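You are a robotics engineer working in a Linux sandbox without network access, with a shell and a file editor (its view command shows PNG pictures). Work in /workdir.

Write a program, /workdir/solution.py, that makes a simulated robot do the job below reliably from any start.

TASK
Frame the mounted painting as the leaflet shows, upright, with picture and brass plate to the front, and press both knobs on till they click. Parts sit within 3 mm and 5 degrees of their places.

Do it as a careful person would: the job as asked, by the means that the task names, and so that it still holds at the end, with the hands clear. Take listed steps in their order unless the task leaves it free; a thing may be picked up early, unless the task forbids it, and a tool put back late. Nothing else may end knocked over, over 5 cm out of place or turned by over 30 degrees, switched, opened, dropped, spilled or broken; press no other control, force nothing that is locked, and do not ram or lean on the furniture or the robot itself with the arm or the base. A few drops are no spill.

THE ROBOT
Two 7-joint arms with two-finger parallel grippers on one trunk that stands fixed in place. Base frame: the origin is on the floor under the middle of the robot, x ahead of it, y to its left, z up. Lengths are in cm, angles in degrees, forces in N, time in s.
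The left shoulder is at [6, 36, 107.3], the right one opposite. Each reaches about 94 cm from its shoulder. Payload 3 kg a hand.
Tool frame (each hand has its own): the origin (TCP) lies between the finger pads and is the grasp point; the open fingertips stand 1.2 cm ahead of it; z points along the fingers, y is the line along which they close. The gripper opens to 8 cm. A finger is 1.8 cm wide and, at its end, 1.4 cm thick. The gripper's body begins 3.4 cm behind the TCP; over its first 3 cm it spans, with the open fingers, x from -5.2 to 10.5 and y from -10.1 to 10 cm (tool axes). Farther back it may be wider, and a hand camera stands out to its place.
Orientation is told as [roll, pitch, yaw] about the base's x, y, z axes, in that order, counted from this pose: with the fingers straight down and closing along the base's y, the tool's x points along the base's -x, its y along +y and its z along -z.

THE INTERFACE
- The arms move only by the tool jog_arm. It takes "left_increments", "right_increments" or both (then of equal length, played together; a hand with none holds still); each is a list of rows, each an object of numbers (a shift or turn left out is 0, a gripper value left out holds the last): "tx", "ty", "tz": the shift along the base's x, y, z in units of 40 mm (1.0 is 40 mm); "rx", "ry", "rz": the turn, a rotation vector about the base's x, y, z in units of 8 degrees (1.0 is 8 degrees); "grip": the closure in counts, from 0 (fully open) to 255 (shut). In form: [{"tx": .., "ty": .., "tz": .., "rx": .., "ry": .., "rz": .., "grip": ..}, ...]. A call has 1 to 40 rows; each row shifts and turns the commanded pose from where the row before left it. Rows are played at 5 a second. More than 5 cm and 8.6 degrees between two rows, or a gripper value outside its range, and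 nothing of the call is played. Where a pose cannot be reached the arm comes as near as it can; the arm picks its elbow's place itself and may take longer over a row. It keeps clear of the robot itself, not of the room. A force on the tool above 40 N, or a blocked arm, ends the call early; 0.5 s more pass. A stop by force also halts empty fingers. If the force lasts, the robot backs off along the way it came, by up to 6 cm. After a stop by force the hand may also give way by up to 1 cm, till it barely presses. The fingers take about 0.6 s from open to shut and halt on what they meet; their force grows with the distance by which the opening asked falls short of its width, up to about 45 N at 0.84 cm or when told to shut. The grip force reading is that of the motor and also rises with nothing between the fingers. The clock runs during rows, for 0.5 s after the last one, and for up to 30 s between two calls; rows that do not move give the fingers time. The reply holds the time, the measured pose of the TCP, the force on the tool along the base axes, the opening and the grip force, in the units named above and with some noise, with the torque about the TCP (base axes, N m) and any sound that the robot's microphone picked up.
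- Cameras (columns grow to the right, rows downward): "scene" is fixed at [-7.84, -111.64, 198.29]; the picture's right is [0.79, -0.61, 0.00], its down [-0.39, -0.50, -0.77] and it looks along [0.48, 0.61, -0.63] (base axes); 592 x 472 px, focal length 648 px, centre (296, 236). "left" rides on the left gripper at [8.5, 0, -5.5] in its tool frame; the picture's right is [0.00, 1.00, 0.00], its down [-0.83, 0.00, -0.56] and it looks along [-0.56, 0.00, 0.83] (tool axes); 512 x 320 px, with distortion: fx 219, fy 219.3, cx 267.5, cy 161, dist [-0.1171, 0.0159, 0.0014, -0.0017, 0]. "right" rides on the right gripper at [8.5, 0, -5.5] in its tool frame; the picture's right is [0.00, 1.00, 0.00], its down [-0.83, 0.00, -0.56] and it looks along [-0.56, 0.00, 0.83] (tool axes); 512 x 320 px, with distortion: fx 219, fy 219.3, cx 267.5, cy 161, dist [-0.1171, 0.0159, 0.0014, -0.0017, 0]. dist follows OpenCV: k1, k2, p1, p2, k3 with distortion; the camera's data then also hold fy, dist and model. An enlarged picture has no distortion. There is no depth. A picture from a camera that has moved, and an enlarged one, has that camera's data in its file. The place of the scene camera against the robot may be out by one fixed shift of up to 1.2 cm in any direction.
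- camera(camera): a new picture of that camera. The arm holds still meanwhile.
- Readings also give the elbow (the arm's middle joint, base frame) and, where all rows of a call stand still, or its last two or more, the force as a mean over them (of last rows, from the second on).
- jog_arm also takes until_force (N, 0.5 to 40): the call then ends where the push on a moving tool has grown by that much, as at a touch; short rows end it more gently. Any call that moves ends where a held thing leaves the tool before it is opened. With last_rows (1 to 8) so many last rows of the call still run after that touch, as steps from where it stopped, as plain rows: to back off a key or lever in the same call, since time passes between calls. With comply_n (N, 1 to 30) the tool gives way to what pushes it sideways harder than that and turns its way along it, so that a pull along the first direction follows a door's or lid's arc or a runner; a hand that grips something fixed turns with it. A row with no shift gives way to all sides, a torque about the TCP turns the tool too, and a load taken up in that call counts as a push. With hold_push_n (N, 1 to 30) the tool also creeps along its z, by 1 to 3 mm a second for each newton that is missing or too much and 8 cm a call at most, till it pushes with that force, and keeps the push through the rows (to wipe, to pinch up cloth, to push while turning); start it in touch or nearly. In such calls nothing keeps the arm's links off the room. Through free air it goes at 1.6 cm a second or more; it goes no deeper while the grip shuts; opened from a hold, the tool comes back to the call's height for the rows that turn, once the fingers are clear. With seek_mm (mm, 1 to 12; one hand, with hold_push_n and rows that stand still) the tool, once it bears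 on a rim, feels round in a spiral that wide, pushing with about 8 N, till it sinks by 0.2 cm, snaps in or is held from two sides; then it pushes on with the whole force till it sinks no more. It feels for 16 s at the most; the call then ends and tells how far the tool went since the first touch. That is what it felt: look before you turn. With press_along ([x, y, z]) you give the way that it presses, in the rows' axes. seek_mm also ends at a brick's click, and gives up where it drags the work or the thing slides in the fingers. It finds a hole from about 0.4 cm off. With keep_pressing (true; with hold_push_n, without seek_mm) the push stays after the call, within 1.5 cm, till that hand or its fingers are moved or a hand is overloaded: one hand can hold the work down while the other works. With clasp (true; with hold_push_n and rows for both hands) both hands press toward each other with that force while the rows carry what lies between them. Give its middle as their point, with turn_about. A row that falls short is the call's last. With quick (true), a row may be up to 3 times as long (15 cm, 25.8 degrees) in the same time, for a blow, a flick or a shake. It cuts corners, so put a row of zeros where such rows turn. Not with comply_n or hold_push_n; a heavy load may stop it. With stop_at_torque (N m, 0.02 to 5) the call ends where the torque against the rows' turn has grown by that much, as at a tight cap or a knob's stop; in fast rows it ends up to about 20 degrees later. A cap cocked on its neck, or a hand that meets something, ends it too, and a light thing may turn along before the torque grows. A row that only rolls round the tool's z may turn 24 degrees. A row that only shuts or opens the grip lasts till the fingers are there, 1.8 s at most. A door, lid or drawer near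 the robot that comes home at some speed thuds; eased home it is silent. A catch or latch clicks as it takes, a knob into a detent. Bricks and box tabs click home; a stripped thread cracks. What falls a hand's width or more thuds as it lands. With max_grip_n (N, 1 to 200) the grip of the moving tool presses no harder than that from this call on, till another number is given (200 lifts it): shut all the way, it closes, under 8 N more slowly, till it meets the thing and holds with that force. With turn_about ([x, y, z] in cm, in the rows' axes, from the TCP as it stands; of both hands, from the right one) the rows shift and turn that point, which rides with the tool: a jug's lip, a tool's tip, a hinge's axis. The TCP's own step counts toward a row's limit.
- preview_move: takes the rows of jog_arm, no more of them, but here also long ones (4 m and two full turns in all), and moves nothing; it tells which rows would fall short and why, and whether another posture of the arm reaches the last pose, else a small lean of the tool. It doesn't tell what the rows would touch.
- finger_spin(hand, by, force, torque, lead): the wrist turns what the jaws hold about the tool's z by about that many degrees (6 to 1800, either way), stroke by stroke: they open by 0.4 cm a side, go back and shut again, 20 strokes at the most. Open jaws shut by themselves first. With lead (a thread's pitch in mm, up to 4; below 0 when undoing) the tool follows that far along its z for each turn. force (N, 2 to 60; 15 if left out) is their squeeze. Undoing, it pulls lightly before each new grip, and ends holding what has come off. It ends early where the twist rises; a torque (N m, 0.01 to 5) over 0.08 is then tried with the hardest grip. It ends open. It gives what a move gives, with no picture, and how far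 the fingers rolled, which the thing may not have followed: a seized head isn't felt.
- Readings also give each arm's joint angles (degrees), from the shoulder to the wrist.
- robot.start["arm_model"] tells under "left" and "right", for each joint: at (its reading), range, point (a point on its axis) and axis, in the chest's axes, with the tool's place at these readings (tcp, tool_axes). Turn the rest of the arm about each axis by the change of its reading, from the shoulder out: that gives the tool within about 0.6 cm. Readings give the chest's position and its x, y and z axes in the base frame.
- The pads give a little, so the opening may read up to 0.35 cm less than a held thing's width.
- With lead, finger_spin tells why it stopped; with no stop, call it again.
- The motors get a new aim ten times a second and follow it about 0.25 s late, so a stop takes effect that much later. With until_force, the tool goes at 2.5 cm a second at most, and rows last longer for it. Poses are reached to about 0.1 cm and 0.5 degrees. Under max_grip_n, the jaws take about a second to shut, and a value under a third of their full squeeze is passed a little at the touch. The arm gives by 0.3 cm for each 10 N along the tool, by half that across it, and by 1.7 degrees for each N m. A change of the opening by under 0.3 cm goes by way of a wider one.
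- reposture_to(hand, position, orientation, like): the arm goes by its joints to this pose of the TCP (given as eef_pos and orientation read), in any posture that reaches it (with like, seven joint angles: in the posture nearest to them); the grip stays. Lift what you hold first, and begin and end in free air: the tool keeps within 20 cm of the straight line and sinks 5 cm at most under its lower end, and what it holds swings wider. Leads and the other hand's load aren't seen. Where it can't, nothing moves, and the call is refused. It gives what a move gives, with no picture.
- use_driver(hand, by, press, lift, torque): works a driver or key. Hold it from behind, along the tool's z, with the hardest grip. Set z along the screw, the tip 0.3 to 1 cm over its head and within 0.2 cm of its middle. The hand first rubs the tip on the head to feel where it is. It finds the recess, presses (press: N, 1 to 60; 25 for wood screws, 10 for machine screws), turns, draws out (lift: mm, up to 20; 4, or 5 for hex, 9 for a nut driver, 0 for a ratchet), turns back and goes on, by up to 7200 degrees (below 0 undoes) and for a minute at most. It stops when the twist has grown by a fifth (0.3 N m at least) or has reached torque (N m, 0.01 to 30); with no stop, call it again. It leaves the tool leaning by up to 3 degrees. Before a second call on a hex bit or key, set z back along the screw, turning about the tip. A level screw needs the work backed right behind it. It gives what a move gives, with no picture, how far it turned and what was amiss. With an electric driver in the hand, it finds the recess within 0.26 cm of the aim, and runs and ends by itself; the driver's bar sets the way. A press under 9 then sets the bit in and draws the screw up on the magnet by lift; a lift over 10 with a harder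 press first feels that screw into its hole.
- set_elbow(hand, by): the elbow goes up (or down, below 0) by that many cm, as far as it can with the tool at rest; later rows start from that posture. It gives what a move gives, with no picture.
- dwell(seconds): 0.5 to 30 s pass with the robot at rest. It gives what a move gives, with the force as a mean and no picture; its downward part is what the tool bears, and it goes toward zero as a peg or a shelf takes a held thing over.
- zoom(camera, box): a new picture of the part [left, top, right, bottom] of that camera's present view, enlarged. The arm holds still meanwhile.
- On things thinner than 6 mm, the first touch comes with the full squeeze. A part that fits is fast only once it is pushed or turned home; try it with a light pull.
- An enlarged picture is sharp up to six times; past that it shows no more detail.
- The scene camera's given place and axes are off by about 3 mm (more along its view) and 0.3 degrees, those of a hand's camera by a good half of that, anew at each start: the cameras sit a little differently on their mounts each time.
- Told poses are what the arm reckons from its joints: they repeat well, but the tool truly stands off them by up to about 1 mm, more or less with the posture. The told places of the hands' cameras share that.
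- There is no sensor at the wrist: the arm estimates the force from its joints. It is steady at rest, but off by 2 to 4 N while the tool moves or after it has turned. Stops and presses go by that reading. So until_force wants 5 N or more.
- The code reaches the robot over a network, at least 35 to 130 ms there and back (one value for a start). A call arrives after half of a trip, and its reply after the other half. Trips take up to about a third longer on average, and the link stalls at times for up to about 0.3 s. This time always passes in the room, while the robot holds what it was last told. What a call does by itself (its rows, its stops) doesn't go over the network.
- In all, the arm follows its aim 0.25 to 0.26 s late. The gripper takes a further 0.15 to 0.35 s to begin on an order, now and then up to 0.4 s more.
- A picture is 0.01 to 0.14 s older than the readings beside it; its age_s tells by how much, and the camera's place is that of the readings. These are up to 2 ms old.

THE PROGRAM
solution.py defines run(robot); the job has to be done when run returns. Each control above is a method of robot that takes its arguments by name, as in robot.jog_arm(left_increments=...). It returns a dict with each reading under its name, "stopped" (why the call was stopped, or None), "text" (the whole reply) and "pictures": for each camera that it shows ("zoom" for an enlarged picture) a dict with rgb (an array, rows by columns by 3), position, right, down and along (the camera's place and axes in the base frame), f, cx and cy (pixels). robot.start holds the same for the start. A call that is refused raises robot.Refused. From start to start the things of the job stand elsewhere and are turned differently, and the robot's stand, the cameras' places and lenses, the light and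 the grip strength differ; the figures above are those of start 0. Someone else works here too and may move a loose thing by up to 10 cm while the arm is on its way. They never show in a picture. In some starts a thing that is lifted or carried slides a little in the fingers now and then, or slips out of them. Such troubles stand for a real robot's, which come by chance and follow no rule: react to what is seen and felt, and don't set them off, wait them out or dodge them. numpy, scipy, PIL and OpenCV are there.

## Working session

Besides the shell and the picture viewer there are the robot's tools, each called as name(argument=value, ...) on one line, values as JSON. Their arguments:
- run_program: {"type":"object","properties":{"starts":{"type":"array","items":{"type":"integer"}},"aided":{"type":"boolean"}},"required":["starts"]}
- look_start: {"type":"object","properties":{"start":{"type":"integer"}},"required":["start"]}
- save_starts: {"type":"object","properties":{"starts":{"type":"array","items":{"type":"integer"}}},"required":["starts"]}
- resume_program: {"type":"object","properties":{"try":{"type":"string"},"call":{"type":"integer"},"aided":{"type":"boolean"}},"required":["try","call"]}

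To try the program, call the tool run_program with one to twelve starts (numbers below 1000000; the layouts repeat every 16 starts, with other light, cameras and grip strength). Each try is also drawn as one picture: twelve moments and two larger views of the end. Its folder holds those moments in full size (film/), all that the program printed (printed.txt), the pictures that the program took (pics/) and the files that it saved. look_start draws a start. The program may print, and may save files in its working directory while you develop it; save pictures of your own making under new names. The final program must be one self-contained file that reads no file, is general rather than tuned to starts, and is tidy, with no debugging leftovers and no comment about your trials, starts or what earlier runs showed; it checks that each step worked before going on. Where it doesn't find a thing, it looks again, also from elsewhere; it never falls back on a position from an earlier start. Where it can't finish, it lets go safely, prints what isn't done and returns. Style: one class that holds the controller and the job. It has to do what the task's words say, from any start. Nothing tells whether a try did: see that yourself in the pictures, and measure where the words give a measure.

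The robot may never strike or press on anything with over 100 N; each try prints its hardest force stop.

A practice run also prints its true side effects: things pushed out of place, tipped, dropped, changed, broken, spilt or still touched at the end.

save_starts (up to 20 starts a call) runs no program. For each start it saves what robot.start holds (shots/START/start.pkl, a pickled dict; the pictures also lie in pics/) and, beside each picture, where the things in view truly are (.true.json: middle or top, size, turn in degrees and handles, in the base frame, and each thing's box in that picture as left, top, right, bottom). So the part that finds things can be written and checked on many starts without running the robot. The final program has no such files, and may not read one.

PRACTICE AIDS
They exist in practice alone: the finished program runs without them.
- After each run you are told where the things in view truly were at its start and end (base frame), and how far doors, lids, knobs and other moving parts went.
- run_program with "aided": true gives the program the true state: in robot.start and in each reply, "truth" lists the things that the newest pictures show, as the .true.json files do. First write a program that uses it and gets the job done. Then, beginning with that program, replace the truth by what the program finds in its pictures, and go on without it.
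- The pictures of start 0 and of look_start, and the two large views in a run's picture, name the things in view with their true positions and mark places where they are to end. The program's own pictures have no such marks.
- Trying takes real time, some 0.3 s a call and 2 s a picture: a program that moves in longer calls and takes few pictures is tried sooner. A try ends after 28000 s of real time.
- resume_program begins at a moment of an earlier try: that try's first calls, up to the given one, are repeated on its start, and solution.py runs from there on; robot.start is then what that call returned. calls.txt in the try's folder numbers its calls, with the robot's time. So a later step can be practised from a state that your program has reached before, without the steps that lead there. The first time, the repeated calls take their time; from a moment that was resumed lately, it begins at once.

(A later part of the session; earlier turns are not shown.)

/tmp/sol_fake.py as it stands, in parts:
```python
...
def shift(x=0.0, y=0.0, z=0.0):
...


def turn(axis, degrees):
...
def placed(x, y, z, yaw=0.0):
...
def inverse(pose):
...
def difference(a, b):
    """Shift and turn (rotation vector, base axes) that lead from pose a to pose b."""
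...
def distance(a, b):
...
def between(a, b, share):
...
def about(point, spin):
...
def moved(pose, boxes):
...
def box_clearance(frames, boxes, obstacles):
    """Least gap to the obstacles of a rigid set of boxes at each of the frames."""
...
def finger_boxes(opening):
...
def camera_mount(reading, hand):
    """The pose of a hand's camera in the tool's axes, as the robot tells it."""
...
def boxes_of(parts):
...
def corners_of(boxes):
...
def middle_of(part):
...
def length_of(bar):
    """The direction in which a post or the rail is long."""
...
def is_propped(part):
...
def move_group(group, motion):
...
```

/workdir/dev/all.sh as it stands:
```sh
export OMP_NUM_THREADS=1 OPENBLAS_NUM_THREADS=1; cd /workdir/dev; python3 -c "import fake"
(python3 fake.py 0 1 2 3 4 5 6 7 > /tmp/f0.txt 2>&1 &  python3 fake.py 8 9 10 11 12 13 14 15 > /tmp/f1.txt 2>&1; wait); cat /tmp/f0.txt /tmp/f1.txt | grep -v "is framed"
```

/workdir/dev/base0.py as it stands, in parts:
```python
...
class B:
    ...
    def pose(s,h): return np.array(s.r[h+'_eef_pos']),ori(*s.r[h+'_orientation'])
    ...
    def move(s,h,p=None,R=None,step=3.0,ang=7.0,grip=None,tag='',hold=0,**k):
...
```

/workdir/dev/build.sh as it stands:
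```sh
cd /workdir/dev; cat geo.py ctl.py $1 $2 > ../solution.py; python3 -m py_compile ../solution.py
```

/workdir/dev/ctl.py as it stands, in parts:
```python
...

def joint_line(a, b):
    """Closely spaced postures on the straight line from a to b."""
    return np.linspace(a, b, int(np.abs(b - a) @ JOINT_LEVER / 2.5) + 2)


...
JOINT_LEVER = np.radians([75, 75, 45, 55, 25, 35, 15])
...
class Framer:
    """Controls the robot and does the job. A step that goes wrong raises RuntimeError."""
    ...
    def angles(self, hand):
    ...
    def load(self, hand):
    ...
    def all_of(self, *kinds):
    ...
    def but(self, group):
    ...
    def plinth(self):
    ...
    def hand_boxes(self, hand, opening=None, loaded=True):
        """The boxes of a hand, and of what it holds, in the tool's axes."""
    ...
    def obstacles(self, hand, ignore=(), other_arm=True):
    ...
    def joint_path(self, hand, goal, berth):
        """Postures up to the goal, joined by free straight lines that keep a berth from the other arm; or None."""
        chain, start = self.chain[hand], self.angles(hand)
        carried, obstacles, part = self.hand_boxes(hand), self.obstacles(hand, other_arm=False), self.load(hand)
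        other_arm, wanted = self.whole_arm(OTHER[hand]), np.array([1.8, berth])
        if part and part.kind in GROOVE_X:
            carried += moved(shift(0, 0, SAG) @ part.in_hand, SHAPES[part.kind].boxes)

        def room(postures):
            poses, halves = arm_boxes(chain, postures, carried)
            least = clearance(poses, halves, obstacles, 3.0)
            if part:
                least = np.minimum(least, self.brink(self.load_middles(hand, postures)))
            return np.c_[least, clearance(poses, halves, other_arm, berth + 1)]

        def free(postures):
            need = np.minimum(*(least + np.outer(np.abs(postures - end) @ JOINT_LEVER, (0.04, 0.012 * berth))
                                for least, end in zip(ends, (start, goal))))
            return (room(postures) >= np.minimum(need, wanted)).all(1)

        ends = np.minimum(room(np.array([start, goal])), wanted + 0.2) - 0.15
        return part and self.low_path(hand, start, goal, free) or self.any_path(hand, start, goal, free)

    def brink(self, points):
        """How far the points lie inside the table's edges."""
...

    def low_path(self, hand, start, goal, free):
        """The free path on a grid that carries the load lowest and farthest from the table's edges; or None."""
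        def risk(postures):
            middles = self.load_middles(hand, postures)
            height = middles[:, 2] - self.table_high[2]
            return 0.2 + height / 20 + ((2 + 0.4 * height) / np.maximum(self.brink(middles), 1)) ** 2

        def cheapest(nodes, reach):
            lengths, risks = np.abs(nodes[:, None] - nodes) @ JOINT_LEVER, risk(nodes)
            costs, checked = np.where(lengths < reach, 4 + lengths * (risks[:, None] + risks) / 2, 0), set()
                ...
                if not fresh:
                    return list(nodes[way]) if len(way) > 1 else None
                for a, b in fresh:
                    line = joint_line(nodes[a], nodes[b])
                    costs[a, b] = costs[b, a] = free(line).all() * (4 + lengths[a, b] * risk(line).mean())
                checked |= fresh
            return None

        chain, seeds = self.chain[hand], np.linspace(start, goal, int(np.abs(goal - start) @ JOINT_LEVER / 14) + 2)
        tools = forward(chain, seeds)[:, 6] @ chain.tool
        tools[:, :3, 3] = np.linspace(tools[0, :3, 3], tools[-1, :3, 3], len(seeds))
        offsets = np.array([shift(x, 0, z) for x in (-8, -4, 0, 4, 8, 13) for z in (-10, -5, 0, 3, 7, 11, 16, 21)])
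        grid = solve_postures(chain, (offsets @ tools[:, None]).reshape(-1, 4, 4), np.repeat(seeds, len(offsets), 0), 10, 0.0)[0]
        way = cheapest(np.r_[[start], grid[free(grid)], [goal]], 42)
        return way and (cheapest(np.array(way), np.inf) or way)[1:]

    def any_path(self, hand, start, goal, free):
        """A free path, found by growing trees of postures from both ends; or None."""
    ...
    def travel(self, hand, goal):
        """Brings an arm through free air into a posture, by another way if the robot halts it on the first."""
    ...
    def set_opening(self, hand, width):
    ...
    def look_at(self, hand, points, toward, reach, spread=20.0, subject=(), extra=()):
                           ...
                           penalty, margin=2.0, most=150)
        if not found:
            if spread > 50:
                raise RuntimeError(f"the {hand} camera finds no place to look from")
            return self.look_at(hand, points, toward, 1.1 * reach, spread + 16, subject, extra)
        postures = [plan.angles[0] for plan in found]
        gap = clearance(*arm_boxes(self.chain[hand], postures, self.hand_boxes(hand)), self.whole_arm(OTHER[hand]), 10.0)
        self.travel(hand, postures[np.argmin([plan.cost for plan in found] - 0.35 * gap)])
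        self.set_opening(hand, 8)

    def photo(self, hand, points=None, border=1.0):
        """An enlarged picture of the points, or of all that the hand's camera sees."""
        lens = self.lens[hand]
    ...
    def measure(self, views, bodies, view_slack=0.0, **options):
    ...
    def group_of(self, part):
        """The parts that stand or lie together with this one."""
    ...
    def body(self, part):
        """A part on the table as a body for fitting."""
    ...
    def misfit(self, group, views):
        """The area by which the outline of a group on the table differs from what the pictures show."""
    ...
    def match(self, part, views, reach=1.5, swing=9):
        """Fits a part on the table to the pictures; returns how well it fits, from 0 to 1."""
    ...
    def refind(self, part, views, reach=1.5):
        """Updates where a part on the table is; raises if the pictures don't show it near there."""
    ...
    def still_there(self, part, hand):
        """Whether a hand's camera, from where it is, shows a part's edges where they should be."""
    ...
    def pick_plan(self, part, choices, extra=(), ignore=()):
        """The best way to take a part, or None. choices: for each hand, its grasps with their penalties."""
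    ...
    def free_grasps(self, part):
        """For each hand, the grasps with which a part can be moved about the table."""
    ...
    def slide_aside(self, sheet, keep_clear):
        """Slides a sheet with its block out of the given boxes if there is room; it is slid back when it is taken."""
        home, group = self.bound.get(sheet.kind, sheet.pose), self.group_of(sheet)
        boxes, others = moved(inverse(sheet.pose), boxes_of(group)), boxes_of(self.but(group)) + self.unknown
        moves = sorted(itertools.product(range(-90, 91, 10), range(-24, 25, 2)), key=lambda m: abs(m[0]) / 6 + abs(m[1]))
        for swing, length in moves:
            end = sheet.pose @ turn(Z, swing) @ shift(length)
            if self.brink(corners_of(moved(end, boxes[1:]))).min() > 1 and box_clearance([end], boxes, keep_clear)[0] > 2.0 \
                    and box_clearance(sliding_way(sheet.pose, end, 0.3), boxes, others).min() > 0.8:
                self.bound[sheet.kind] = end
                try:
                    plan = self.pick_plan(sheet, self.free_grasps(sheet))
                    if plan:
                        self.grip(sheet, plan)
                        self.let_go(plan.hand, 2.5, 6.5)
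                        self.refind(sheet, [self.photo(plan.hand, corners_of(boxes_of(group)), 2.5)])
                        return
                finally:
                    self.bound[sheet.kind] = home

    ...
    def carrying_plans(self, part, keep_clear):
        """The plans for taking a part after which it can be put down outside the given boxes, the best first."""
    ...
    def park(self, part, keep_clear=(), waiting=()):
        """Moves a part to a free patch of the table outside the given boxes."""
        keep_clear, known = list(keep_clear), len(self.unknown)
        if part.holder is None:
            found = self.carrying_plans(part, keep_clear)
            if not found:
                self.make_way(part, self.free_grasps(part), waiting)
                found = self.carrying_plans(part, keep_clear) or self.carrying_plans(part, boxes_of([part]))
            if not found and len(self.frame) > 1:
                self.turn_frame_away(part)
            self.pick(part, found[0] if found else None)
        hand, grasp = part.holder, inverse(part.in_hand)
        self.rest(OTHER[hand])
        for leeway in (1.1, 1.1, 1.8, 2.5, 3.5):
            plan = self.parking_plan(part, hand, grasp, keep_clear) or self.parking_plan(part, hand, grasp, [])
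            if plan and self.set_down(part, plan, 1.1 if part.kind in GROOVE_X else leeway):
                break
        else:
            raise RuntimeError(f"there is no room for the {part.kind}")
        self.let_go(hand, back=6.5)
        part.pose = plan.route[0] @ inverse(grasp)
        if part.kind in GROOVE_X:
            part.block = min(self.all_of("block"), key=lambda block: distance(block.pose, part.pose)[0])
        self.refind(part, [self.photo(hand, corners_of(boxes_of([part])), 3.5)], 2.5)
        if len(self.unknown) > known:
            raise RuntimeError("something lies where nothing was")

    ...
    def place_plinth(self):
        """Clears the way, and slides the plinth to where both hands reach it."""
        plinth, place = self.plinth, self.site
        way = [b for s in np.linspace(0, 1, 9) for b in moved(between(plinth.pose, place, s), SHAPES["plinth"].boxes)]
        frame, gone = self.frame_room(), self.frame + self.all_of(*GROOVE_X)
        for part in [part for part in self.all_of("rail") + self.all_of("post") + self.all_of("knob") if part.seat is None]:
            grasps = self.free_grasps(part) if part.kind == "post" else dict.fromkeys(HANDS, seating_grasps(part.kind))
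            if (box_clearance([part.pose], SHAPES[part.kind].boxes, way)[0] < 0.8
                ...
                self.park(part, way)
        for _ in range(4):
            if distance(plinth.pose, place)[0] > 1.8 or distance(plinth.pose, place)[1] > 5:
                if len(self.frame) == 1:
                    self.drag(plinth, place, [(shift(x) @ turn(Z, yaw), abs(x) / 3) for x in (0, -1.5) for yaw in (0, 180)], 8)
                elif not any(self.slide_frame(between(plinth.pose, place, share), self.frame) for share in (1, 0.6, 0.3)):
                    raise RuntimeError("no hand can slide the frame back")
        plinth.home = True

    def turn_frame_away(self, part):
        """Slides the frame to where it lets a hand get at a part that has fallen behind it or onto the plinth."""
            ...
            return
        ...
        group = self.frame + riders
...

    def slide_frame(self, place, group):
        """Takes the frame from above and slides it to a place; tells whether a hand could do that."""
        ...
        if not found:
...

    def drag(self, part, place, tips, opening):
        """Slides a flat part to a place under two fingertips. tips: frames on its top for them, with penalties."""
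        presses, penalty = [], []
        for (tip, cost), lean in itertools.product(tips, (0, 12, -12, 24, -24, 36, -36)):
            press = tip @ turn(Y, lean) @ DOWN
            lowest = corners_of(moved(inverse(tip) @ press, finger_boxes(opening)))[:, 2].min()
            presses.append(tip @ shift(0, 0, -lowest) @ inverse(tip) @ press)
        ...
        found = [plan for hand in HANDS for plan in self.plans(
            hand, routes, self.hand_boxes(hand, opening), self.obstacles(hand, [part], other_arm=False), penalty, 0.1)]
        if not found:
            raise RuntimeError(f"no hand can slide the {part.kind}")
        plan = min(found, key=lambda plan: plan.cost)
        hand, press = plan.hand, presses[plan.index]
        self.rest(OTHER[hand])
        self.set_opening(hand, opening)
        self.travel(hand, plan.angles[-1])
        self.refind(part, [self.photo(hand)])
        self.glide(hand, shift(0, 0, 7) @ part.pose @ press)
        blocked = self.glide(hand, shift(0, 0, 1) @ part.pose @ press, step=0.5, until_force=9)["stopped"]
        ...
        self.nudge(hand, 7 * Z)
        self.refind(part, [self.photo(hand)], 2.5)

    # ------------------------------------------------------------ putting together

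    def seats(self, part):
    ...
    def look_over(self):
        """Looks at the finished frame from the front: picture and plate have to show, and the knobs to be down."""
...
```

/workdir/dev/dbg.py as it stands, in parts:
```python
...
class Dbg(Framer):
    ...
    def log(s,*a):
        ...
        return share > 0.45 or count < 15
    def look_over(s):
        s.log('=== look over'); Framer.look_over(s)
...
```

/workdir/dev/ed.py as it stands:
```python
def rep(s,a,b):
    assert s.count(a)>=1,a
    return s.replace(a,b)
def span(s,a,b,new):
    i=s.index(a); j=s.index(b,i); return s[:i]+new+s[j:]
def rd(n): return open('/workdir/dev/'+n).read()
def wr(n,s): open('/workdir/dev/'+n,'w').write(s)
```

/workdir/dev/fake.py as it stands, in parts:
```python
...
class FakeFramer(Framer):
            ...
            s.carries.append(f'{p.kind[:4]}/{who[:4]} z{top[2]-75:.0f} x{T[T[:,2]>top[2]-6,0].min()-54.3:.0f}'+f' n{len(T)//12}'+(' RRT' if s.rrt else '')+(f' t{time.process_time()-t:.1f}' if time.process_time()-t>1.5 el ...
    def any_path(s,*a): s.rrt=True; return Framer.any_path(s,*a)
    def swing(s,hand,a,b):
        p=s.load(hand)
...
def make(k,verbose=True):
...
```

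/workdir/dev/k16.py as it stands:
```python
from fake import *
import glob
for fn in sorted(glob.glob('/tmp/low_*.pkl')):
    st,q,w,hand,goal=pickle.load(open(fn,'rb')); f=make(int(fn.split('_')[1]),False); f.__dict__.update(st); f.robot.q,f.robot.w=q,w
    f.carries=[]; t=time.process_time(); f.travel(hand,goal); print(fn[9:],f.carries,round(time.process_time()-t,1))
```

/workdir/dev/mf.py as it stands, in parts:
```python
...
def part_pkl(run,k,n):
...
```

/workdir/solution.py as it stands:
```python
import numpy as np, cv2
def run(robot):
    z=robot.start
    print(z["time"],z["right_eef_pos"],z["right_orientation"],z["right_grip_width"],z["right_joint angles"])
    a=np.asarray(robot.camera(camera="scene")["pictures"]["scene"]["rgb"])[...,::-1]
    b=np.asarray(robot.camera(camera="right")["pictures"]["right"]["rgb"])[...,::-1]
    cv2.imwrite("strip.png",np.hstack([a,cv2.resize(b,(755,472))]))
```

```bash
cd /workdir/dev; export OMP_NUM_THREADS=1 OPENBLAS_NUM_THREADS=1; python3 - <<'E'
from ed import *
s=rd('ctl.py')
s=rep(s,"""        return part and self.low_path(hand, start, goal, free) or self.any_path(hand, start, goal, free)
""","""        path = self.any_path(hand, start, goal, free)
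        return self.low_path(hand, [start] + path, free) or path if part and path else path
""")
s=rep(s,'''    def low_path(self, hand, start, goal, free):
        """The free path on a grid that carries the load lowest and farthest from the table's edges; or None."""''','''    def low_path(self, hand, corners, free):
        """Reroutes a path over a grid so that the load stays low and off the table's edges; None if that fails."""''')
s=rep(s,"""        chain, seeds = self.chain[hand], np.linspace(start, goal, int(np.abs(goal - start) @ JOINT_LEVER / 14) + 2)
""","""        chain, seeds = self.chain[hand], joint_line(corners[0], corners[-1], 14)
""")
s=rep(s,"""        way = cheapest(np.r_[[start], grid[free(grid)], [goal]], 42)
""","""        known = np.concatenate([joint_line(a, b, 10)[1:] for a, b in zip(corners, corners[1:])])
        way = cheapest(np.r_[corners[:1], grid[free(grid)], known], 42)
""")
s=rep(s,'''def joint_line(a, b):
    """Closely spaced postures on the straight line from a to b."""
    return np.linspace(a, b, int(np.abs(b - a) @ JOINT_LEVER / 2.5) + 2)''','''def joint_line(a, b, spacing=2.5):
    """Postures on the straight line from a to b, between which no point of the arm moves more than the spacing."""
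    return np.linspace(a, b, int(np.abs(b - a) @ JOINT_LEVER / spacing) + 2)''')
wr('ctl.py',s)
s=rd('fake.py')
s=rep(s,"    def any_path(s,*a): s.rrt=True; return Framer.any_path(s,*a)\n","    def low_path(s,*a):\n        r=Framer.low_path(s,*a); s.rrt=not r; return r\n")
wr('fake.py',s)
E
python3 k16.py
```

```text
0_58.pkl ['post/<mod z23 x18 n7'] 1.2
11_58.pkl ['post/<mod z23 x18 n5'] 1.3
12_330.pkl ['rail/<mod z26 x10 n6'] 0.7
15_113.pkl ['post/<mod z29 x26 n6'] 0.7
15_53.pkl ['post/<mod z23 x19 n6'] 0.5
1_105.pkl ['post/<mod z24 x14 n5'] 0.7
1_50.pkl ['post/<mod z23 x15 n5'] 0.8
3_53.pkl ['post/<mod z7 x7 n3'] 0.5
5_54.pkl ['post/<mod z9 x6 n5'] 0.7
7_103.pkl ['post/<mod z22 x5 n7'] 1.0
7_50.pkl ['post/<mod z23 x3 n8 t1.9'] 1.9
```

```bash
cd /workdir/dev; cat e4.py; grep -n "def length_of" -A12 geo.py; grep -n "def is_propped" -A8 geo.py; grep -n "def middle_of" -A4 geo.py; grep -n "def move_group" -A6 geo.py; sed -n 258,264p ../runs/034_start101/calls.txt | cut -c1-150
```

```text
def run(robot):
    s=B(robot); h='right'
    s.move('left',[50,35,120],ori(0,0,-90))
    s.call('reposture_to',hand=h,position=[62,-10,114],orientation=[0,0,90])
    cp=np.array([62.,-10,114]); cR=ori(0,0,90)
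    def rep(tag):
        p,R=s.pose(h); v=Rot.from_matrix(R@cR.T).as_rotvec(degrees=True)
        tip=p+17*R[:,2]-(cp+17*cR[:,2])
        print(tag,'dp',np.round(p-cp,2),'dr',np.round(v,2),'tip',np.round(tip,2),'F',s.r[h+'_force'],s.r['time'])
    def go(d,v=(0,0,0),n=1,hold=0,**k):
        nonlocal cp,cR
        row=dict(zip(('tx','ty','tz','rx','ry','rz'),map(float,np.r_[np.array(d)/4,np.array(v)/8]/n)))
        s.call('jog_arm',right_increments=[row]*n+[{}]*hold,**k); cp=cp+d; cR=Rot.from_rotvec(v,degrees=True).as_matrix()@cR
        rep(f'{d} {v} n{n} h{hold}')
    rep('rep')
    go([0,0,0]);go([0,0,0],n=5); s.call('dwell',seconds=2); rep('dwell')
    for i in range(4): go([0.05,0,0])
    for i in range(4): go([0,-0.05,0])
    for i in range(3): go([0,0.1,0],hold=3)
    for i in range(3): go([0,0,0],[0.2,0,0],hold=3)
    for i in range(3): go([0,0,0],[0,0.2,0],hold=3)
    for i in range(5): go([0,0,-0.2],n=2)
    go([0,0,1],n=2);go([0,0,0],n=5)
    go([0,0,-1],n=10,until_force=6);go([0,0,0],n=5)
    for i in range(4): go([0,0,-4],n=10,until_force=6)
    go([0,0,16],n=6);go([0,0,0],n=3);go([0,0,0],n=3);go([0,0,0],n=3)
    go([5,0,0],n=2,hold=3);go([0,5,0],n=2,hold=3);go([-5,-5,0],n=3,hold=6)
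389:def length_of(bar):
390-    """The direction in which a post or the rail is long."""
391-    return bar.pose[:3, 2 if bar.kind == "post" else 1]
392-
393-
394-def is_propped(part):
395-    return part.kind in BARS and distance(part.pose, levelled(part.pose))[1] > 3
396-
397-
398-# ---------------------------------------------------------------- seeing
399-
400-CELL = 0.25
401-
394:def is_propped(part):
395-    return part.kind in BARS and distance(part.pose, levelled(part.pose))[1] > 3
396-
397-
398-# ---------------------------------------------------------------- seeing
399-
400-CELL = 0.25
401-
402-
385:def middle_of(part):
386-    return (part.pose @ SHAPES[part.kind].boxes[0][0])[:3, 3]
387-
388-
389-def length_of(bar):
492:def move_group(group, motion):
493-    for part in group:
494-        part.pose = squared(motion @ part.pose)
495-
496-
497-def edge_weights(number):
498-    """Weights for the points of numbered edges, so that the long edges don't outvote the short ones."""
258 427.6 s reposture_to
259 430.6 s reposture_to
260 431.6 s reposture_to
261 431.6 s zoom
262 440.3 s reposture_to
263 443.3 s reposture_to
264 446.1 s reposture_to
```

```bash
cd /workdir/dev; export OMP_NUM_THREADS=1 OPENBLAS_NUM_THREADS=1; python3 - <<'E'
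from ed import *
s=rd('ctl.py')
a=s.index("    def turn_frame_away(self, part):"); b=s.index("    def slide_frame(self, place, group):")
s=s[:a]+'''    def freeing_places(self, part, group, moves):
        """The places of a group's first member, reached by one of the moves, from which a hand can take the part."""
        start, middle = group[0].pose, middle_of(group[0])
        boxes, others = moved(inverse(start), boxes_of(group)), boxes_of(self.but(group)) + self.unknown
        for x, y, yaw in sorted(moves, key=lambda move: abs(move[0]) + abs(move[1]) + abs(move[2]) / 6):
            place = shift(x, y) @ about(middle, turn(Z, yaw)) @ start
            room = box_clearance([between(start, place, share) for share in np.linspace(0, 1, 12)], boxes, others)
            if room.min() > min(room[0] - 0.3, 0.8) and self.brink(corners_of(moved(place, boxes))).min() > 0:
                move_group(group, place @ inverse(start))
                found = self.carrying_plans(part, [])
                move_group(group, start @ inverse(place))
                if found:
                    yield place

    def work_free(self, part):
        """Drags a post or the rail out of a tight place, or slides the frame away from a part; tells whether it did."""
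        if part.kind in BARS and not is_propped(part):
            along, top = length_of(part), corners_of(boxes_of([part]))[:, 2].max()
            back = inverse(part.pose) @ placed(*middle_of(part)[:2], top, np.degrees(np.arctan2(-along[0], along[1])))
            tips = [(back @ placed(0, y, 0, yaw), abs(y) / 4) for y in (0, 3, -3) for yaw in (0, 180)]
            places = self.freeing_places(part, [part], itertools.product(range(-12, 13, 4), range(-16, 17, 4), [0]))
            if any(self.drag(part, place, tips) for place in itertools.islice(places, 4)):
                return True
        if len(self.frame) == 1 or not self.pick_plan(part, self.free_grasps(part), ignore=self.frame):
            return False
        group = self.frame + [part] * bool(middle_of(part)[2] > self.plinth.pose[2, 3])
        places = self.freeing_places(part, group, itertools.product((-3, 1, 5), range(-20, 21, 5), (0, 90, -90)))
        return any(self.slide_frame(place, group) for place in places)

'''+s[b:]
s=rep(s,"""            if not found and len(self.frame) > 1:
                self.turn_frame_away(part)
""","""            if not found and self.work_free(part):
                raise RuntimeError(f"the {part.kind} lay in a tight place")
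""")
s=rep(s,'''    def drag(self, part, place, tips, opening):
        """Slides a flat part to a place under two fingertips. tips: frames on its top for them, with penalties."""
        presses, penalty = [], []
''','''    def drag(self, part, place, tips):
        """Slides a flat part to a place under two fingertips; tells whether a hand could do that.

        tips: frames on the part's top for the fingers, each with a penalty.
        """
        presses, penalty = [], []
''')
s=rep(s,"moved(inverse(tip) @ press, finger_boxes(opening))","moved(inverse(tip) @ press, finger_boxes(8))")
s=rep(s,"""self.hand_boxes(hand, opening), self.obstacles(hand, [part], other_arm=False), penalty, 0.1)]
        if not found:
            raise RuntimeError(f"no hand can slide the {part.kind}")
""","""self.hand_boxes(hand, 8), self.obstacles(hand, [part], other_arm=False), penalty, 0.1)]
        if not found:
            return False
""")
s=rep(s,"""        self.set_opening(hand, opening)
        self.travel(hand, plan.angles[-1])
        self.refind(part, [self.photo(hand)])
""","""        self.set_opening(hand, 8)
        self.travel(hand, plan.angles[-1])
        self.refind(part, [self.photo(hand)])
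""")
s=rep(s,"""        self.refind(part, [self.photo(hand)], 2.5)

""","""        self.refind(part, [self.photo(hand)], 2.5)
        return True

""")
s=rep(s,"""        for _ in range(4):
            if distance(plinth.pose, place)[0] > 1.8 or distance(plinth.pose, place)[1] > 5:
                if len(self.frame) == 1:
                    self.drag(plinth, place, [(shift(x) @ turn(Z, yaw), abs(x) / 3) for x in (0, -1.5) for yaw in (0, 180)], 8)
                elif not any(self.slide_frame(between(plinth.pose, place, share), self.frame) for share in (1, 0.6, 0.3)):
                    raise RuntimeError("no hand can slide the frame back")
""","""        tips = [(placed(x, 0, 0, yaw), abs(x) / 3) for x in (0, -1.5) for yaw in (0, 180)]
        for _ in range(4):
            if np.greater(distance(plinth.pose, place), (1.8, 5)).any() and not any(
                    self.drag(plinth, stage, tips) if len(self.frame) == 1 else self.slide_frame(stage, self.frame)
                    for stage in [between(plinth.pose, place, share) for share in (1, 0.6, 0.3)]):
                raise RuntimeError("no hand can slide the plinth")
""")
s=rep(s,"""                        self.refind(sheet, [self.photo(plan.hand, corners_of(boxes_of(group)), 2.5)])
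""","""                        self.refind(sheet, [self.photo(plan.hand, corners_of(boxes_of(group)), 2.5)])
""")
wr('ctl.py',s)
E
cat > k13.py <<'E'
from mf import *
f=make(101%16); f.__dict__.update(pickle.load(open('/workdir/runs/034_start101/state_261.pkl','rb'))); f.mount={h:camera_mount(f.robot.start,h) for h in HANDS}
part=[p for p in f.all_of('post') if p.seat is None][0]
t=time.process_time(); print(f.work_free(part),middle_of(part),f.plinth.pose[:3,3],time.process_time()-t)
E
python3 k13.py; ./lg 034 99 270 325 200 | grep -v "fit m" | head -30
```

```text
True [ 70.62 -11.48  76.6 ] [64.22 -6.22 77.33] 5.729322388
[270 455s] ribbing (np.float64(1.0), np.float64(0.003353548146870023))
[274 462s] m0274_043_post_best 0.93 [-0.08 0. -0.11 -0. 0.31 -0. ] 
[274 462s] m0274_044_post_best 0.71 [ 1.46 -0. -0.72 0. 9.73 0. ] NOTE slid
[276 466s] jog left {'uf': 9} [69.77, -2.91, 100.89] F [-2.2, 0.1, 0.9] w 5.68 []
[277 468s] hold left post at [ 0. -0.08 17.16] z [-0. -0. -1.] w 3.19 tool [ 69.78 -2.9 100.91] q [ 4. 36. 23. 88. 52. 53. -184.]
[291 488s] m0291_045_post_best 0.95 [-0.09 -0.01 0.09 0.01 0.01 -0.01] 
[293 492s] jog left {'uf': 8} [64.93, -13.39, 96.99] F [0.2, -1.1, -1.8] w 3.19 []
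[296 492s] m0296_047_post_best 1.03 [ 0.02 -0.02 0.01 0.03 0.03 -0.01] 
[302 499s] settled 6 miss [ 0.01 -0.01 -0.29] [0.01 0.12 0.14]
[303 502s] jog left {'uf': 6} [65.01, -13.42, 95.72] F [-0.5, 0.1, -1.7] w 3.19 []
[303 502s] TAP post left [0. 0.] in depth 0.65 foot [ 0.02 -0.02] [0.01 0.12 0.14]
[304 505s] jog left {'uf': 22} [64.99, -13.45, 94.61] F [-2.0, 0.1, 17.0] w 3.19 []
[308 508s] m0308_050_post_best 0.99 [-0. -0.02 -0.05 0.07 0.01 0.02] 
[308 508s] seat post [ 0.99 -0.05]
[308 508s] === install board
[308 508s] === slide mount [75.78 13.27 84.5 ]
[308 508s] grip mount left (0, 0) [ 0. 0. 15.55] 0.9
[315 520s] m0315_051_mount_refind 0.93 [-0.16 -0.21 0. -0.03 0.37 -1.1 ] up 1.0
[317 525s] jog left {'uf': 9} [75.98, 13.06, 91.19] F [1.5, -1.4, 0.4] w 3.19 []
[318 525s] m0318_052_mount_still 0.92 105 [ 0.07 0.09 -0. 0.07 -0.33 1.06]
[319 526s] hold left mount at [ 0. -0.02 15.61] z [-0. 0. -1.] w 0.16 tool [75.98 13.06 91.2 ] q [ 16. 45. 2. 75. -1. 62. -66.]
[323 534s] m0323_053_mount_refind 0.77 [-0.16 0.22 -0. 0.04 0.09 -1.12] up 1.0
[323 534s] slid [69.78 14.8 84.61] -14.63602233749485
[323 534s] grip board left (0, 30) [ 0. 3. 15.1] 6.2
```

```bash
cd /workdir/runs; grep -h -B3 "TROUBLE the pane is not" 034*/log.txt | cut -c1-200; grep -h -B1 "\] slid " 034*/log.txt | grep refind | cut -c1-120
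```

```text
[222 373s]    m0222_037_pane_still 0.97 110 [ 0.03 -0.01  0.   -0.08 -0.1   0.24]
[223 374s] hold right pane at [ 0.   -0.1  15.01] z [-0.  0. -1.] w 0.17 tool [ 65.47 -41.11  90.61] q [ -4.  20.  -1. 118.  -0.  41. -57.]
[227 384s]    m0227_038_pane_refind 0.59 [ 0.  0.  0. -0.  0.  0.] up 1.0
[227 384s] TROUBLE the pane is not where it was ['slide_aside', 'slide_aside', 'refind', 'hush', 'refind']
[284 480s]    m0284_050_mount_refind 0.95 [-0.04  0.09  0.    0.18  0.3   0.49] up 1.0
[234 393s]    m0234_038_pane_refind 0.87 [-0.1   0.   -0.   -0.26 -0.36 -0.11] up 1.0
[380 619s]    m0380_055_mount_refind 0.96 [-0.22  0.25  0.    0.35  0.91  0.26] up 1.0
[296 483s]    m0296_053_mount_refind 0.97 [ 0.33  0.34 -0.    0.5   0.05  0.24] up 1.0
[323 534s]    m0323_053_mount_refind 0.77 [-0.16  0.22 -0.    0.04  0.09 -1.12] up 1.0
```

```bash
cd /workdir/dev; export OMP_NUM_THREADS=1 OPENBLAS_NUM_THREADS=1; cat > k17.py <<'E'
from mf import *
f,views,part,rest=part_pkl('034',99,227)
f.parts=f.parts+([] if any(p is part.block for p in f.parts) else [part.block])
old=part.pose; g=f.group_of(part)
print(f.match(part,views,1.5),difference(old,part.pose),f.misfit(g,views))
move_group(g,old@inverse(part.pose))
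print(f.measure(views,[f.body(part)]),difference(old,part.pose),f.misfit(g,views))
E
python3 k17.py
```

```text
0.13480915953525568 (array([ 0.03,  0.01, -0.  ]), array([0.2 , 0.08, 0.54])) 3.250500440597534
[(np.float64(0.7795764024939615), 104)] (array([ 0.01,  0.02, -0.  ]), array([1.02, 0.43, 0.01])) 0.8395586013793945
```

View /workdir/runs/034_start99/m0227_038_pane_refind.jpg

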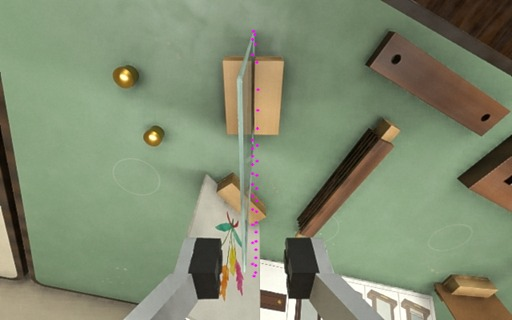

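```bash
cd /workdir/dev; export OMP_NUM_THREADS=1 OPENBLAS_NUM_THREADS=1; python3 - <<'E'
from ed import *
s=rd('ctl.py')
s=rep(s,"""                        self.refind(sheet, [self.photo(plan.hand, corners_of(boxes_of(group)), 2.5)])
""","""                        self.match(sheet, [self.photo(plan.hand, corners_of(boxes_of(group)), 2.5)])
                        if not self.still_there(sheet, plan.hand):
                            raise RuntimeError(f"the {sheet.kind} didn't stay where it was slid to")
""")
wr('ctl.py',s)
s=rd('dbg.py')
s=rep(s,"    def look_over(s):","    def work_free(s,p):\n        s.log('NOTE work_free',p.kind,middle_of(p)); r=Framer.work_free(s,p); s.log('freed',r,middle_of(p)); return r\n    def look_over(s):")
wr('dbg.py',s)
E
cat > mkres.py <<'E'
import sys,base64,zlib,os
run,k,tag=sys.argv[1:4]
b=base64.b64encode(zlib.compress(open(f'/workdir/runs/{run}_start{k}/state_{tag}.pkl','rb').read())).decode()
open('res.py','w').write(f'''
import base64,zlib
_old=Dbg.__init__
def _init(s,robot):
    s.robot,s.reading=robot,robot.start
    s.__dict__.update(pickle.loads(zlib.decompress(base64.b64decode("{b}")))); s.ntr=0
Dbg.__init__=_init
Dbg.calibrate=lambda s,h:None
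''')
os.system('sh build.sh dbg.py res.py')
E
python3 mkres.py 034 101 261; ls -la ../solution.py; sed -n 259,261p ../runs/034_start101/calls.txt
```

```text
-rw-r--r-- 1 agent agent 1083081 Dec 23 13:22 ../solution.py
259 430.6 s reposture_to
260 431.6 s reposture_to
261 431.6 s zoom
```

resume_program(try="034_start101", call=260)

```text
start 101: the program ran to its end; ended at 1115 s after 484 calls; force stops 0; side effects: none; picture: runs/036_start101/film.png
truly, at the start (base frame, cm): frame plinth middle [80.0, -16.2, 76.2], turned -81.0 degrees; grooved post middle [75.9, -0.7, 76.6], turned -90.0 degrees; grooved post middle [69.5, -34.0, 76.6], turned -110.0 degrees; clear pane middle [82.1, -56.3, 84.5], turned -61.0 degrees; window mount middle [76.6, 24.7, 84.5], turned -116.0 degrees; mounted painting middle [87.6, -42.7, 84.5], turned -108.0 degrees; backing board middle [86.5, 7.3, 84.5], turned -88.0 degrees; top rail middle [60.2, -13.2, 75.7], turned -98.0 degrees; brass knob middle [67.1, -13.0, 76.1], turned -73.0 degrees; brass knob middle [67.5, -21.1, 76.1], turned -71.0 degrees; slotted block middle [76.4, 24.8, 76.3], turned -116.0 degrees; slotted block middle [86.3, 7.3, 76.3], turned -88.0 degrees
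truly, at the end (base frame, cm): frame plinth middle [64.2, -6.3, 76.2], turned -90.0 degrees; grooved post middle [64.2, 0.6, 86.6], turned -90.0 degrees; grooved post middle [64.1, -13.2, 86.6], turned 90.0 degrees; clear pane middle [63.2, -6.2, 86.3], turned -90.0 degrees; window mount middle [63.8, -6.2, 86.3], turned -90.0 degrees; mounted painting middle [64.4, -6.3, 86.3], turned -90.0 degrees; backing board middle [65.2, -6.3, 86.3], turned -90.0 degrees; top rail middle [64.1, -6.3, 96.0], turned -90.0 degrees; brass knob middle [64.2, 0.6, 97.8], turned -2.0 degrees; brass knob middle [64.1, -13.2, 97.8], turned -15.0 degrees
The painting is framed.
[287 474s] NOTE work_free post [70.63 -3.49 76.6 ]
[299 506s] TROUBLE the post lay in a tight place ['install', 'present', 'fetch', 'park', 'park']
[583 896s] TROUBLE the rail slipped out of the right hand ['present', 'fetch', 'pick', 'glide', 'check_loads']
 undone [] []
```

```bash
cd /workdir/dev; ./lg 036 101 287 300 190; ./lg 036 101 300 900 190 | grep -E "_(board|painting|mount|pane)_best|TAP|seat " | head -50; grep -c POSTURE ../runs/036_start101/log.txt; grep REFUSED ../runs/036_start101/log.txt
```

```text
[287 474s] SURVEY 15 [('leaflet', [106.0, -4.9, 88.2]), ('plinth', [64.2, -6.2, 76.1]), ('board', [86.6, 7.4, 84.5]), ('pane', [82.1, -56.1, 84.5]), ('mount', [76.6, 24.9, 84.5]), ('painting
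[287 474s] === install post
[287 474s] === park post [70.63 -3.49 76.6 ]
[287 474s] NOTE work_free post [70.63 -3.49 76.6 ]
[291 494s] m0291_039_post_refind 0.88 [-0.17 -0.01 0. -0. 0. 0.05] up 0.0
[293 498s] jog right {'uf': 9} [70.38, -6.53, 80.4] F [-1.8, -0.7, 0.2] w 8.0 []
[294 498s] m0294_040_post_still 0.91 185 [-0.01 0.01 -0. 0. 0. -0.11]
[295 500s] jog right {'uf': 6} [70.43, -6.5, 79.47] F [0.9, -1.2, -0.4] w 8.0 ['stopped in row 7 (right hand): TOUCH
[296 501s] jog right {'hold_push_n': 12} [70.43, -6.5, 79.47] F [-2.4, -2.8, 12.4] w 8.0 []
[297 504s] jog right {'hold_push_n': 12} [70.69, -14.26, 79.47] F [1.0, 5.0, 11.6] w 7.97 []
[299 506s] m0299_041_post_refind 0.87 [ 0.08 0.05 0. -0. 0. 0.21] up 0.0
[299 506s] freed True [ 70.77 -11.21 76.6 ]
[299 506s] TROUBLE the post lay in a tight place ['install', 'present', 'fetch', 'park', 'park']
[372 613s] TAP post left [0. 0.] in depth 0.73 foot [ 0.02 -0.02] [ 0. -0.37 0.2 ]
[377 620s] seat post [ 1.03 -0.06]
[399 651s] m0399_056_board_best 0.99 [ 0.23 -0. 0.09 0. 0.24 0. ] 
[404 656s] m0404_058_board_best 1.08 [ 0.1 0.02 0.12 -0.02 -0.23 -0. ] 
[417 670s] m0417_060_board_best 1.05 [ 0.12 0.02 0.11 -0.01 -0.02 -0. ] 
[417 670s] TAP board left [0. 0.] in depth 0.94 foot [0.02 0.04] [-0.2 -0.11 0.04]
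[423 678s] m0423_065_board_best 1.08 [-0.02 -0. 0.08 0.02 -0.01 -0.04] 
[423 678s] seat board [1.08 0.08]
[449 715s] m0449_068_painting_best 0.92 [-0.02 -0.01 0.18 0.01 -0.07 -0.01] 
[454 720s] m0454_070_painting_best 0.9 [-0.14 -0.02 0.29 0.02 -0.07 -0. ] 
[466 733s] m0466_072_painting_best 0.99 [-0.14 -0.02 -0.2 0.02 -0.18 -0.01] 
[466 733s] TAP painting right [0. 0.] in depth 0.68 foot [ 0.01 -0.14] [ 0.01 -0.03 -0.06]
[472 742s] m0472_077_painting_best 1.08 [-0.11 0. 0.1 0.01 0.08 0.01] 
[472 742s] seat painting [1.08 0.1 ]
[496 776s] m0496_080_mount_best 1.08 [ 0.24 0.02 0.02 -0.01 0.05 0. ] 
[501 781s] m0501_082_mount_best 1.05 [ 0.17 0.01 0.12 -0.01 0.2 0. ] 
[514 795s] m0514_084_mount_best 1.06 [ 0.16 0.01 0.11 -0.01 0.17 0. ] 
[514 795s] TAP mount left [0. 0.] in depth 0.9 foot [-0.06 0.03] [-0.08 0.15 -0.04]
[520 804s] m0520_089_mount_best 1.08 [-0.01 -0.02 0.1 0.03 -0.06 -0.02] 
[520 804s] seat mount [1.08 0.1 ]
[549 844s] m0549_092_pane_best 0.88 [ 0.47 -0.01 0.18 0.01 0.49 0. ] 
[554 849s] m0554_094_pane_best 0.92 [ 0.03 -0.01 0.27 0.01 -0.19 0. ] 
[561 857s] m0561_096_pane_best 1.07 [ 0.05 -0.03 0.27 0.03 0.09 -0. ] 
[561 857s] TAP pane right [0. 0.] in depth 0.92 foot [ 0.01 -0.07] [ 0.23 0.59 -0.18]
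[567 866s] m0567_101_pane_best 1.08 [-0.02 0. 0.08 0.02 0.02 -0.05] 
[567 866s] seat pane [1.08 0.08]
[647 991s] TAP rail right [0. 0.] OUT depth 0.29 foot [0.05 0.09] [ 0.61 -0.01 0.26]
[661 1002s] TAP rail right [-0.03 0.03] in depth 0.65 foot [0.03 0.02] [-0.01 0.12 -0.07]
[666 1009s] seat rail [ 1.03 -0.06]
[694 1050s] TAP knob right [0. 0.] in depth 0.66 foot [-0.02 0.01] [ 0.16 0.05 -0.08]
[699 1056s] seat knob [ 0.91 -0.04]
[726 1091s] TAP knob right [0. 0.] in depth 0.63 foot [-0.01 -0.02] [ 0.34 0.19 -0.02]
[731 1098s] seat knob [ 0.97 -0.02]
[741 1111s] seat knob [ 1.07 -0.01]
[743 1111s] seat knob [1.02 0.01]
0
```

```bash
cd /workdir/dev; sh all.sh | cut -c1-330; cp ctl.py ctl_v11.py; cp geo.py geo_v11.py; sh build.sh dbg.py
```

```text
0 OK 411 calls 108 pics 41 s park rail [62. 18.]; park post [74. 32.]; park knob [ 60. -26.]; park knob [ 62. -38.]; post r (12, 0) y0 c2.1; slide mount [-4.  0.] -10; board l (0, 30) y0 c4.1; painting r (0, 6) y0 c1.5 
     {'set_': 2.5, 'meet': 2.1, 'pres': 7.6} rail/set_ z6 x7 n4, post/set_ z23 x18 n7, knob/set_ z6 x6 n2, knob/set_ z6 x8 n2, post/meet z25 x16 n5, post/pres z23 x10 n1, post/meet z21 x18 n3, post/pres z25 x12 n5, rail/pres z26 x10 n4, knob/pres z27 x10 n4, knob/pres z27 x10 n3
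1 OK 402 calls 108 pics 42 s park rail [ 64. -50.]; park post [68. 28.]; park knob [ 64. -64.]; park knob [ 70. -32.]; slide mount [-2.  0.] -30; board l (0, 24) y0 c3.1; painting r (0, 30) y0 c3.5 
     {'set_': 2.5, 'meet': 1.8, 'pres': 6.4} rail/set_ z9 x9 n2, post/set_ z23 x15 n5, knob/set_ z9 x10 n4, knob/set_ z6 x14 n1, post/meet z24 x14 n5, post/pres z18 x8 n2, post/meet z14 x20 n2, post/pres z20 x10 n3, rail/pres z26 x10 n4, knob/pres z27 x10 n3, knob/pres z27 x10 n4
2 OK 403 calls 106 pics 49 s park rail [ 60. -32.]; park post [ 80. -64.]; park knob [66. 28.]; park knob [ 60. -46.]; board l (0, 24) y3 c3.8; painting r (0, 6) y0 c1.6 
     {'set_': 3.3, 'meet': 2.1, 'pres': 6.6} rail/set_ z6 x6 n1, post/set_ z23 x26 n5, knob/set_ z17 x12 n8, knob/set_ z6 x6 n3, post/meet z21 x19 n2, post/pres z21 x10 n2, post/meet z28 x14 n4, post/pres z28 x14 n4, rail/pres z26 x10 n3, knob/pres z27 x10 n4, knob/pres z27 x10 n4
3 OK 419 calls 110 pics 58 s park rail [ 60. -30.]; park post [68. 24.]; park knob [ 78. -58.]; park knob [ 72. -62.]; slide pane [ 3. -7.] -30; slide mount [-6.  0.] -10; board l (0, 24) y3 c5.3; painting r (0, 6) y0 c1.7 
     {'set_': 2.9, 'meet': 3.9, 'pres': 6.8} rail/set_ z6 x6 n1, post/set_ z7 x7 n3, knob/set_ z17 x20 n4, knob/set_ z18 x19 n3, post/meet z20 x10 n4, post/pres z20 x9 n2, post/meet z30 x16 n3, post/meet z32 x16 n3, post/pres z32 x17 n4, rail/pres z26 x10 n3, knob/pres z27 x10 n3, knob/pres z27 x10 n4
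4 OK 409 calls 106 pics 48 s park rail [ 62. -44.]; park post [60. 20.]; park knob [ 70. -54.]; park knob [ 70. -38.]; board l (0, 30) y0 c6.7; slide pane [0. 0.] 0; painting r (0, 6) y0 c4.9 
     {'set_': 2.9, 'meet': 2.0, 'pres': 6.8} rail/set_ z6 x6 n1, post/set_ z23 x8 n5, knob/set_ z6 x10 n4, knob/set_ z8 x11 n3, post/meet z24 x13 n5, post/pres z20 x8 n3, post/meet z25 x14 n4, post/pres z25 x14 n3, rail/pres z26 x10 n4, knob/pres z27 x10 n3, knob/pres z27 x10 n4
5 OK 380 calls 106 pics 43 s park rail [ 62. -46.]; park post [60. 20.]; park knob [ 70. -42.]; park knob [ 78. -32.]; board l (0, 24) y3 c3.3; painting r (0, 12) y0 c2.4 
     {'set_': 2.0, 'meet': 1.7, 'pres': 6.5} rail/set_ z9 x6 n2, post/set_ z9 x6 n5, knob/set_ z8 x13 n2, knob/set_ z6 x13 n1, post/meet z20 x15 n4, post/pres z20 x9 n2, post/meet z22 x19 n4, post/pres z22 x10 n3, rail/pres z26 x10 n3, knob/pres z27 x10 n3, knob/pres z27 x10 n4
6 OK 385 calls 106 pics 47 s park rail [ 64. -50.]; park post [ 68. -66.]; park knob [ 70. -42.]; park knob [ 74. -40.]; board l (0, 18) y3 c3.4; painting r (0, 36) y-3 c5.7 
     {'set_': 2.0, 'meet': 1.2, 'pres': 6.3} rail/set_ z8 x8 n3, post/set_ z7 x7 n5, knob/set_ z9 x12 n3, knob/set_ z9 x16 n3, post/meet z18 x17 n3, post/pres z18 x10 n1, post/meet z22 x18 n4, post/pres z22 x18 n3, rail/pres z26 x10 n4, knob/pres z27 x10 n3, knob/pres z27 x10 n3
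7 OK 391 calls 106 pics 44 s park rail [ 82. -46.]; park post [60. 20.]; park knob [ 60. -26.]; park knob [ 84. -34.]; board l (0, 12) y3 c2.9; painting r (0, 36) y0 c4.4 
     {'set_': 3.8, 'meet': 3.0, 'pres': 6.0} rail/set_ z9 x6 n3, post/set_ z23 x3 n8 t1.5, knob/set_ z6 x6 n2, knob/set_ z6 x16 n1, post/meet z22 x5 n7, post/pres z19 x10 n4, post/meet z22 x19 n2, post/pres z22 x10 n2, rail/pres z26 x10 n5, knob/pres z27 x10 n4, knob/pres z27 x10 n4
8 OK 398 calls 108 pics 51 s park rail [ 76. -60.]; park post [84. 38.]; park knob [ 60. -26.]; park knob [ 84. -30.]; slide pane [ 6. -5.] 0; board l (0, 12) y3 c2.6 
     {'set_': 2.7, 'meet': 1.9, 'pres': 6.6} rail/set_ z17 x18 n5, post/set_ z23 x23 n4, knob/set_ z6 x6 n2, knob/set_ z6 x14 n1, post/meet z26 x16 n4, post/pres z26 x14 n2, post/meet z24 x17 n3, post/pres z24 x13 n2, rail/pres z26 x10 n5, knob/pres z27 x10 n4, knob/pres z27 x10 n4
9 OK 385 calls 106 pics 44 s park rail [ 60. -32.]; park post [68. 38.]; park knob [ 68. -36.]; park knob [ 74. -34.]; board l (0, 24) y3 c3.6; painting r (0, 6) y0 c1.4 
     {'set_': 3.0, 'meet': 2.1, 'pres': 7.7} rail/set_ z6 x6 n1, post/set_ z23 x13 n7, knob/set_ z6 x11 n1, knob/set_ z8 x11 n2, post/meet z29 x21 n5, post/pres z17 x7 n2, post/meet z26 x17 n2, post/pres z26 x16 n5, rail/pres z26 x10 n3, knob/pres z27 x10 n3, knob/pres z27 x10 n3
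10 OK 385 calls 106 pics 43 s park rail [ 60. -34.]; park post [ 66. -50.]; park knob [ 74. -38.]; park knob [ 66. -38.]; board l (0, 42) y3 c8.8; painting r (0, 6) y0 c2.1; mount r (0, 6) y0 c0.8 
     {'set_': 2.0, 'meet': 3.1, 'pres': 6.9} rail/set_ z6 x6 n2, post/set_ z10 x10 n4, knob/set_ z8 x14 n2, knob/set_ z7 x12 n2, post/meet z22 x16 n2, post/pres z22 x10 n2, post/meet z27 x14 n3, post/meet z27 x13 n4, post/pres z24 x13 n2, rail/pres z26 x10 n4, knob/pres z27 x10 n3, knob/pres z27 x10 n3
11 OK 407 calls 106 pics 59 s park rail [60. 18.]; park post [72. 32.]; park knob [ 64. -40.]; park knob [ 60. -26.]; board l (0, 24) y3 c3.8; painting r (0, 18) y0 c2.6 
     {'set_': 3.1, 'meet': 2.0, 'pres': 8.1} rail/set_ z6 x3 n5, post/set_ z23 x18 n5, knob/set_ z7 x10 n3, knob/set_ z6 x6 n2, post/meet z24 x13 n5, post/pres z21 x8 n1, post/meet z21 x17 n4, post/pres z23 x11 n3, rail/pres z26 x8 n5, knob/pres z27 x10 n3, knob/pres z27 x10 n3
12 OK 410 calls 106 pics 46 s park rail [62. 18.]; park post [80. 32.]; park knob [ 60. -36.]; park knob [64. 32.]; board l (0, 36) y0 c7.0; painting r (0, 6) y0 c2.0 
     {'set_': 3.1, 'meet': 1.9, 'pres': 7.3} rail/set_ z6 x6 n2, post/set_ z23 x18 n4, knob/set_ z6 x4 n3, knob/set_ z6 x7 n3, post/meet z25 x15 n5, post/pres z21 x9 n3, post/meet z21 x17 n4, post/pres z23 x11 n3, rail/pres z26 x10 n6, knob/pres z27 x10 n4, knob/pres z27 x10 n3
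13 OK 405 calls 106 pics 56 s park rail [ 62. -46.]; park post [70. 34.]; park knob [ 60. -26.]; park knob [ 68. -52.]; board l (0, 12) y0 c2.2; painting r (0, 12) y3 c3.5 
     {'set_': 3.6, 'meet': 4.7, 'pres': 6.7} rail/set_ z6 x4 n3, post/set_ z23 x13 n7, knob/set_ z6 x6 n2, knob/set_ z22 x14 n4, post/meet z30 x16 n4, post/pres z17 x10 n1, post/meet z29 x13 n4, post/meet z30 x11 n3, post/pres z30 x11 n4, rail/pres z26 x10 n4, knob/pres z27 x10 n4, knob/pres z27 x10 n4
14 OK 403 calls 106 pics 45 s park rail [ 62. -56.]; park post [68. 24.]; park knob [ 82. -30.]; park knob [66. 30.]; board l (0, 18) y0 c4.4; painting r (0, 36) y0 c4.6 
     {'set_': 3.4, 'meet': 1.8, 'pres': 6.6} rail/set_ z22 x14 n4, post/set_ z23 x14 n5, knob/set_ z6 x16 n1, knob/set_ z22 x15 n4, post/meet z25 x15 n5, post/pres z18 x10 n2, post/meet z17 x16 n8, post/pres z17 x10 n2, rail/pres z26 x10 n4, knob/pres z27 x10 n4, knob/pres z27 x10 n4
15 OK 400 calls 108 pics 42 s park rail [ 60. -46.]; park post [74. 34.]; park knob [ 70. -38.]; park knob [ 66. -40.]; slide mount [-1.  6.] 60; board l (0, 42) y3 c5.8; painting r (0, 6) y0 c1.5 
     {'set_': 2.7, 'meet': 1.9, 'pres': 6.6} rail/set_ z7 x6 n2, post/set_ z23 x19 n6, knob/set_ z8 x14 n2, knob/set_ z6 x12 n1, post/meet z29 x26 n6, post/pres z18 x10 n2, post/meet z21 x16 n2, post/pres z23 x11 n3, rail/pres z26 x10 n4, knob/pres z27 x10 n3, knob/pres z27 x10 n3
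```

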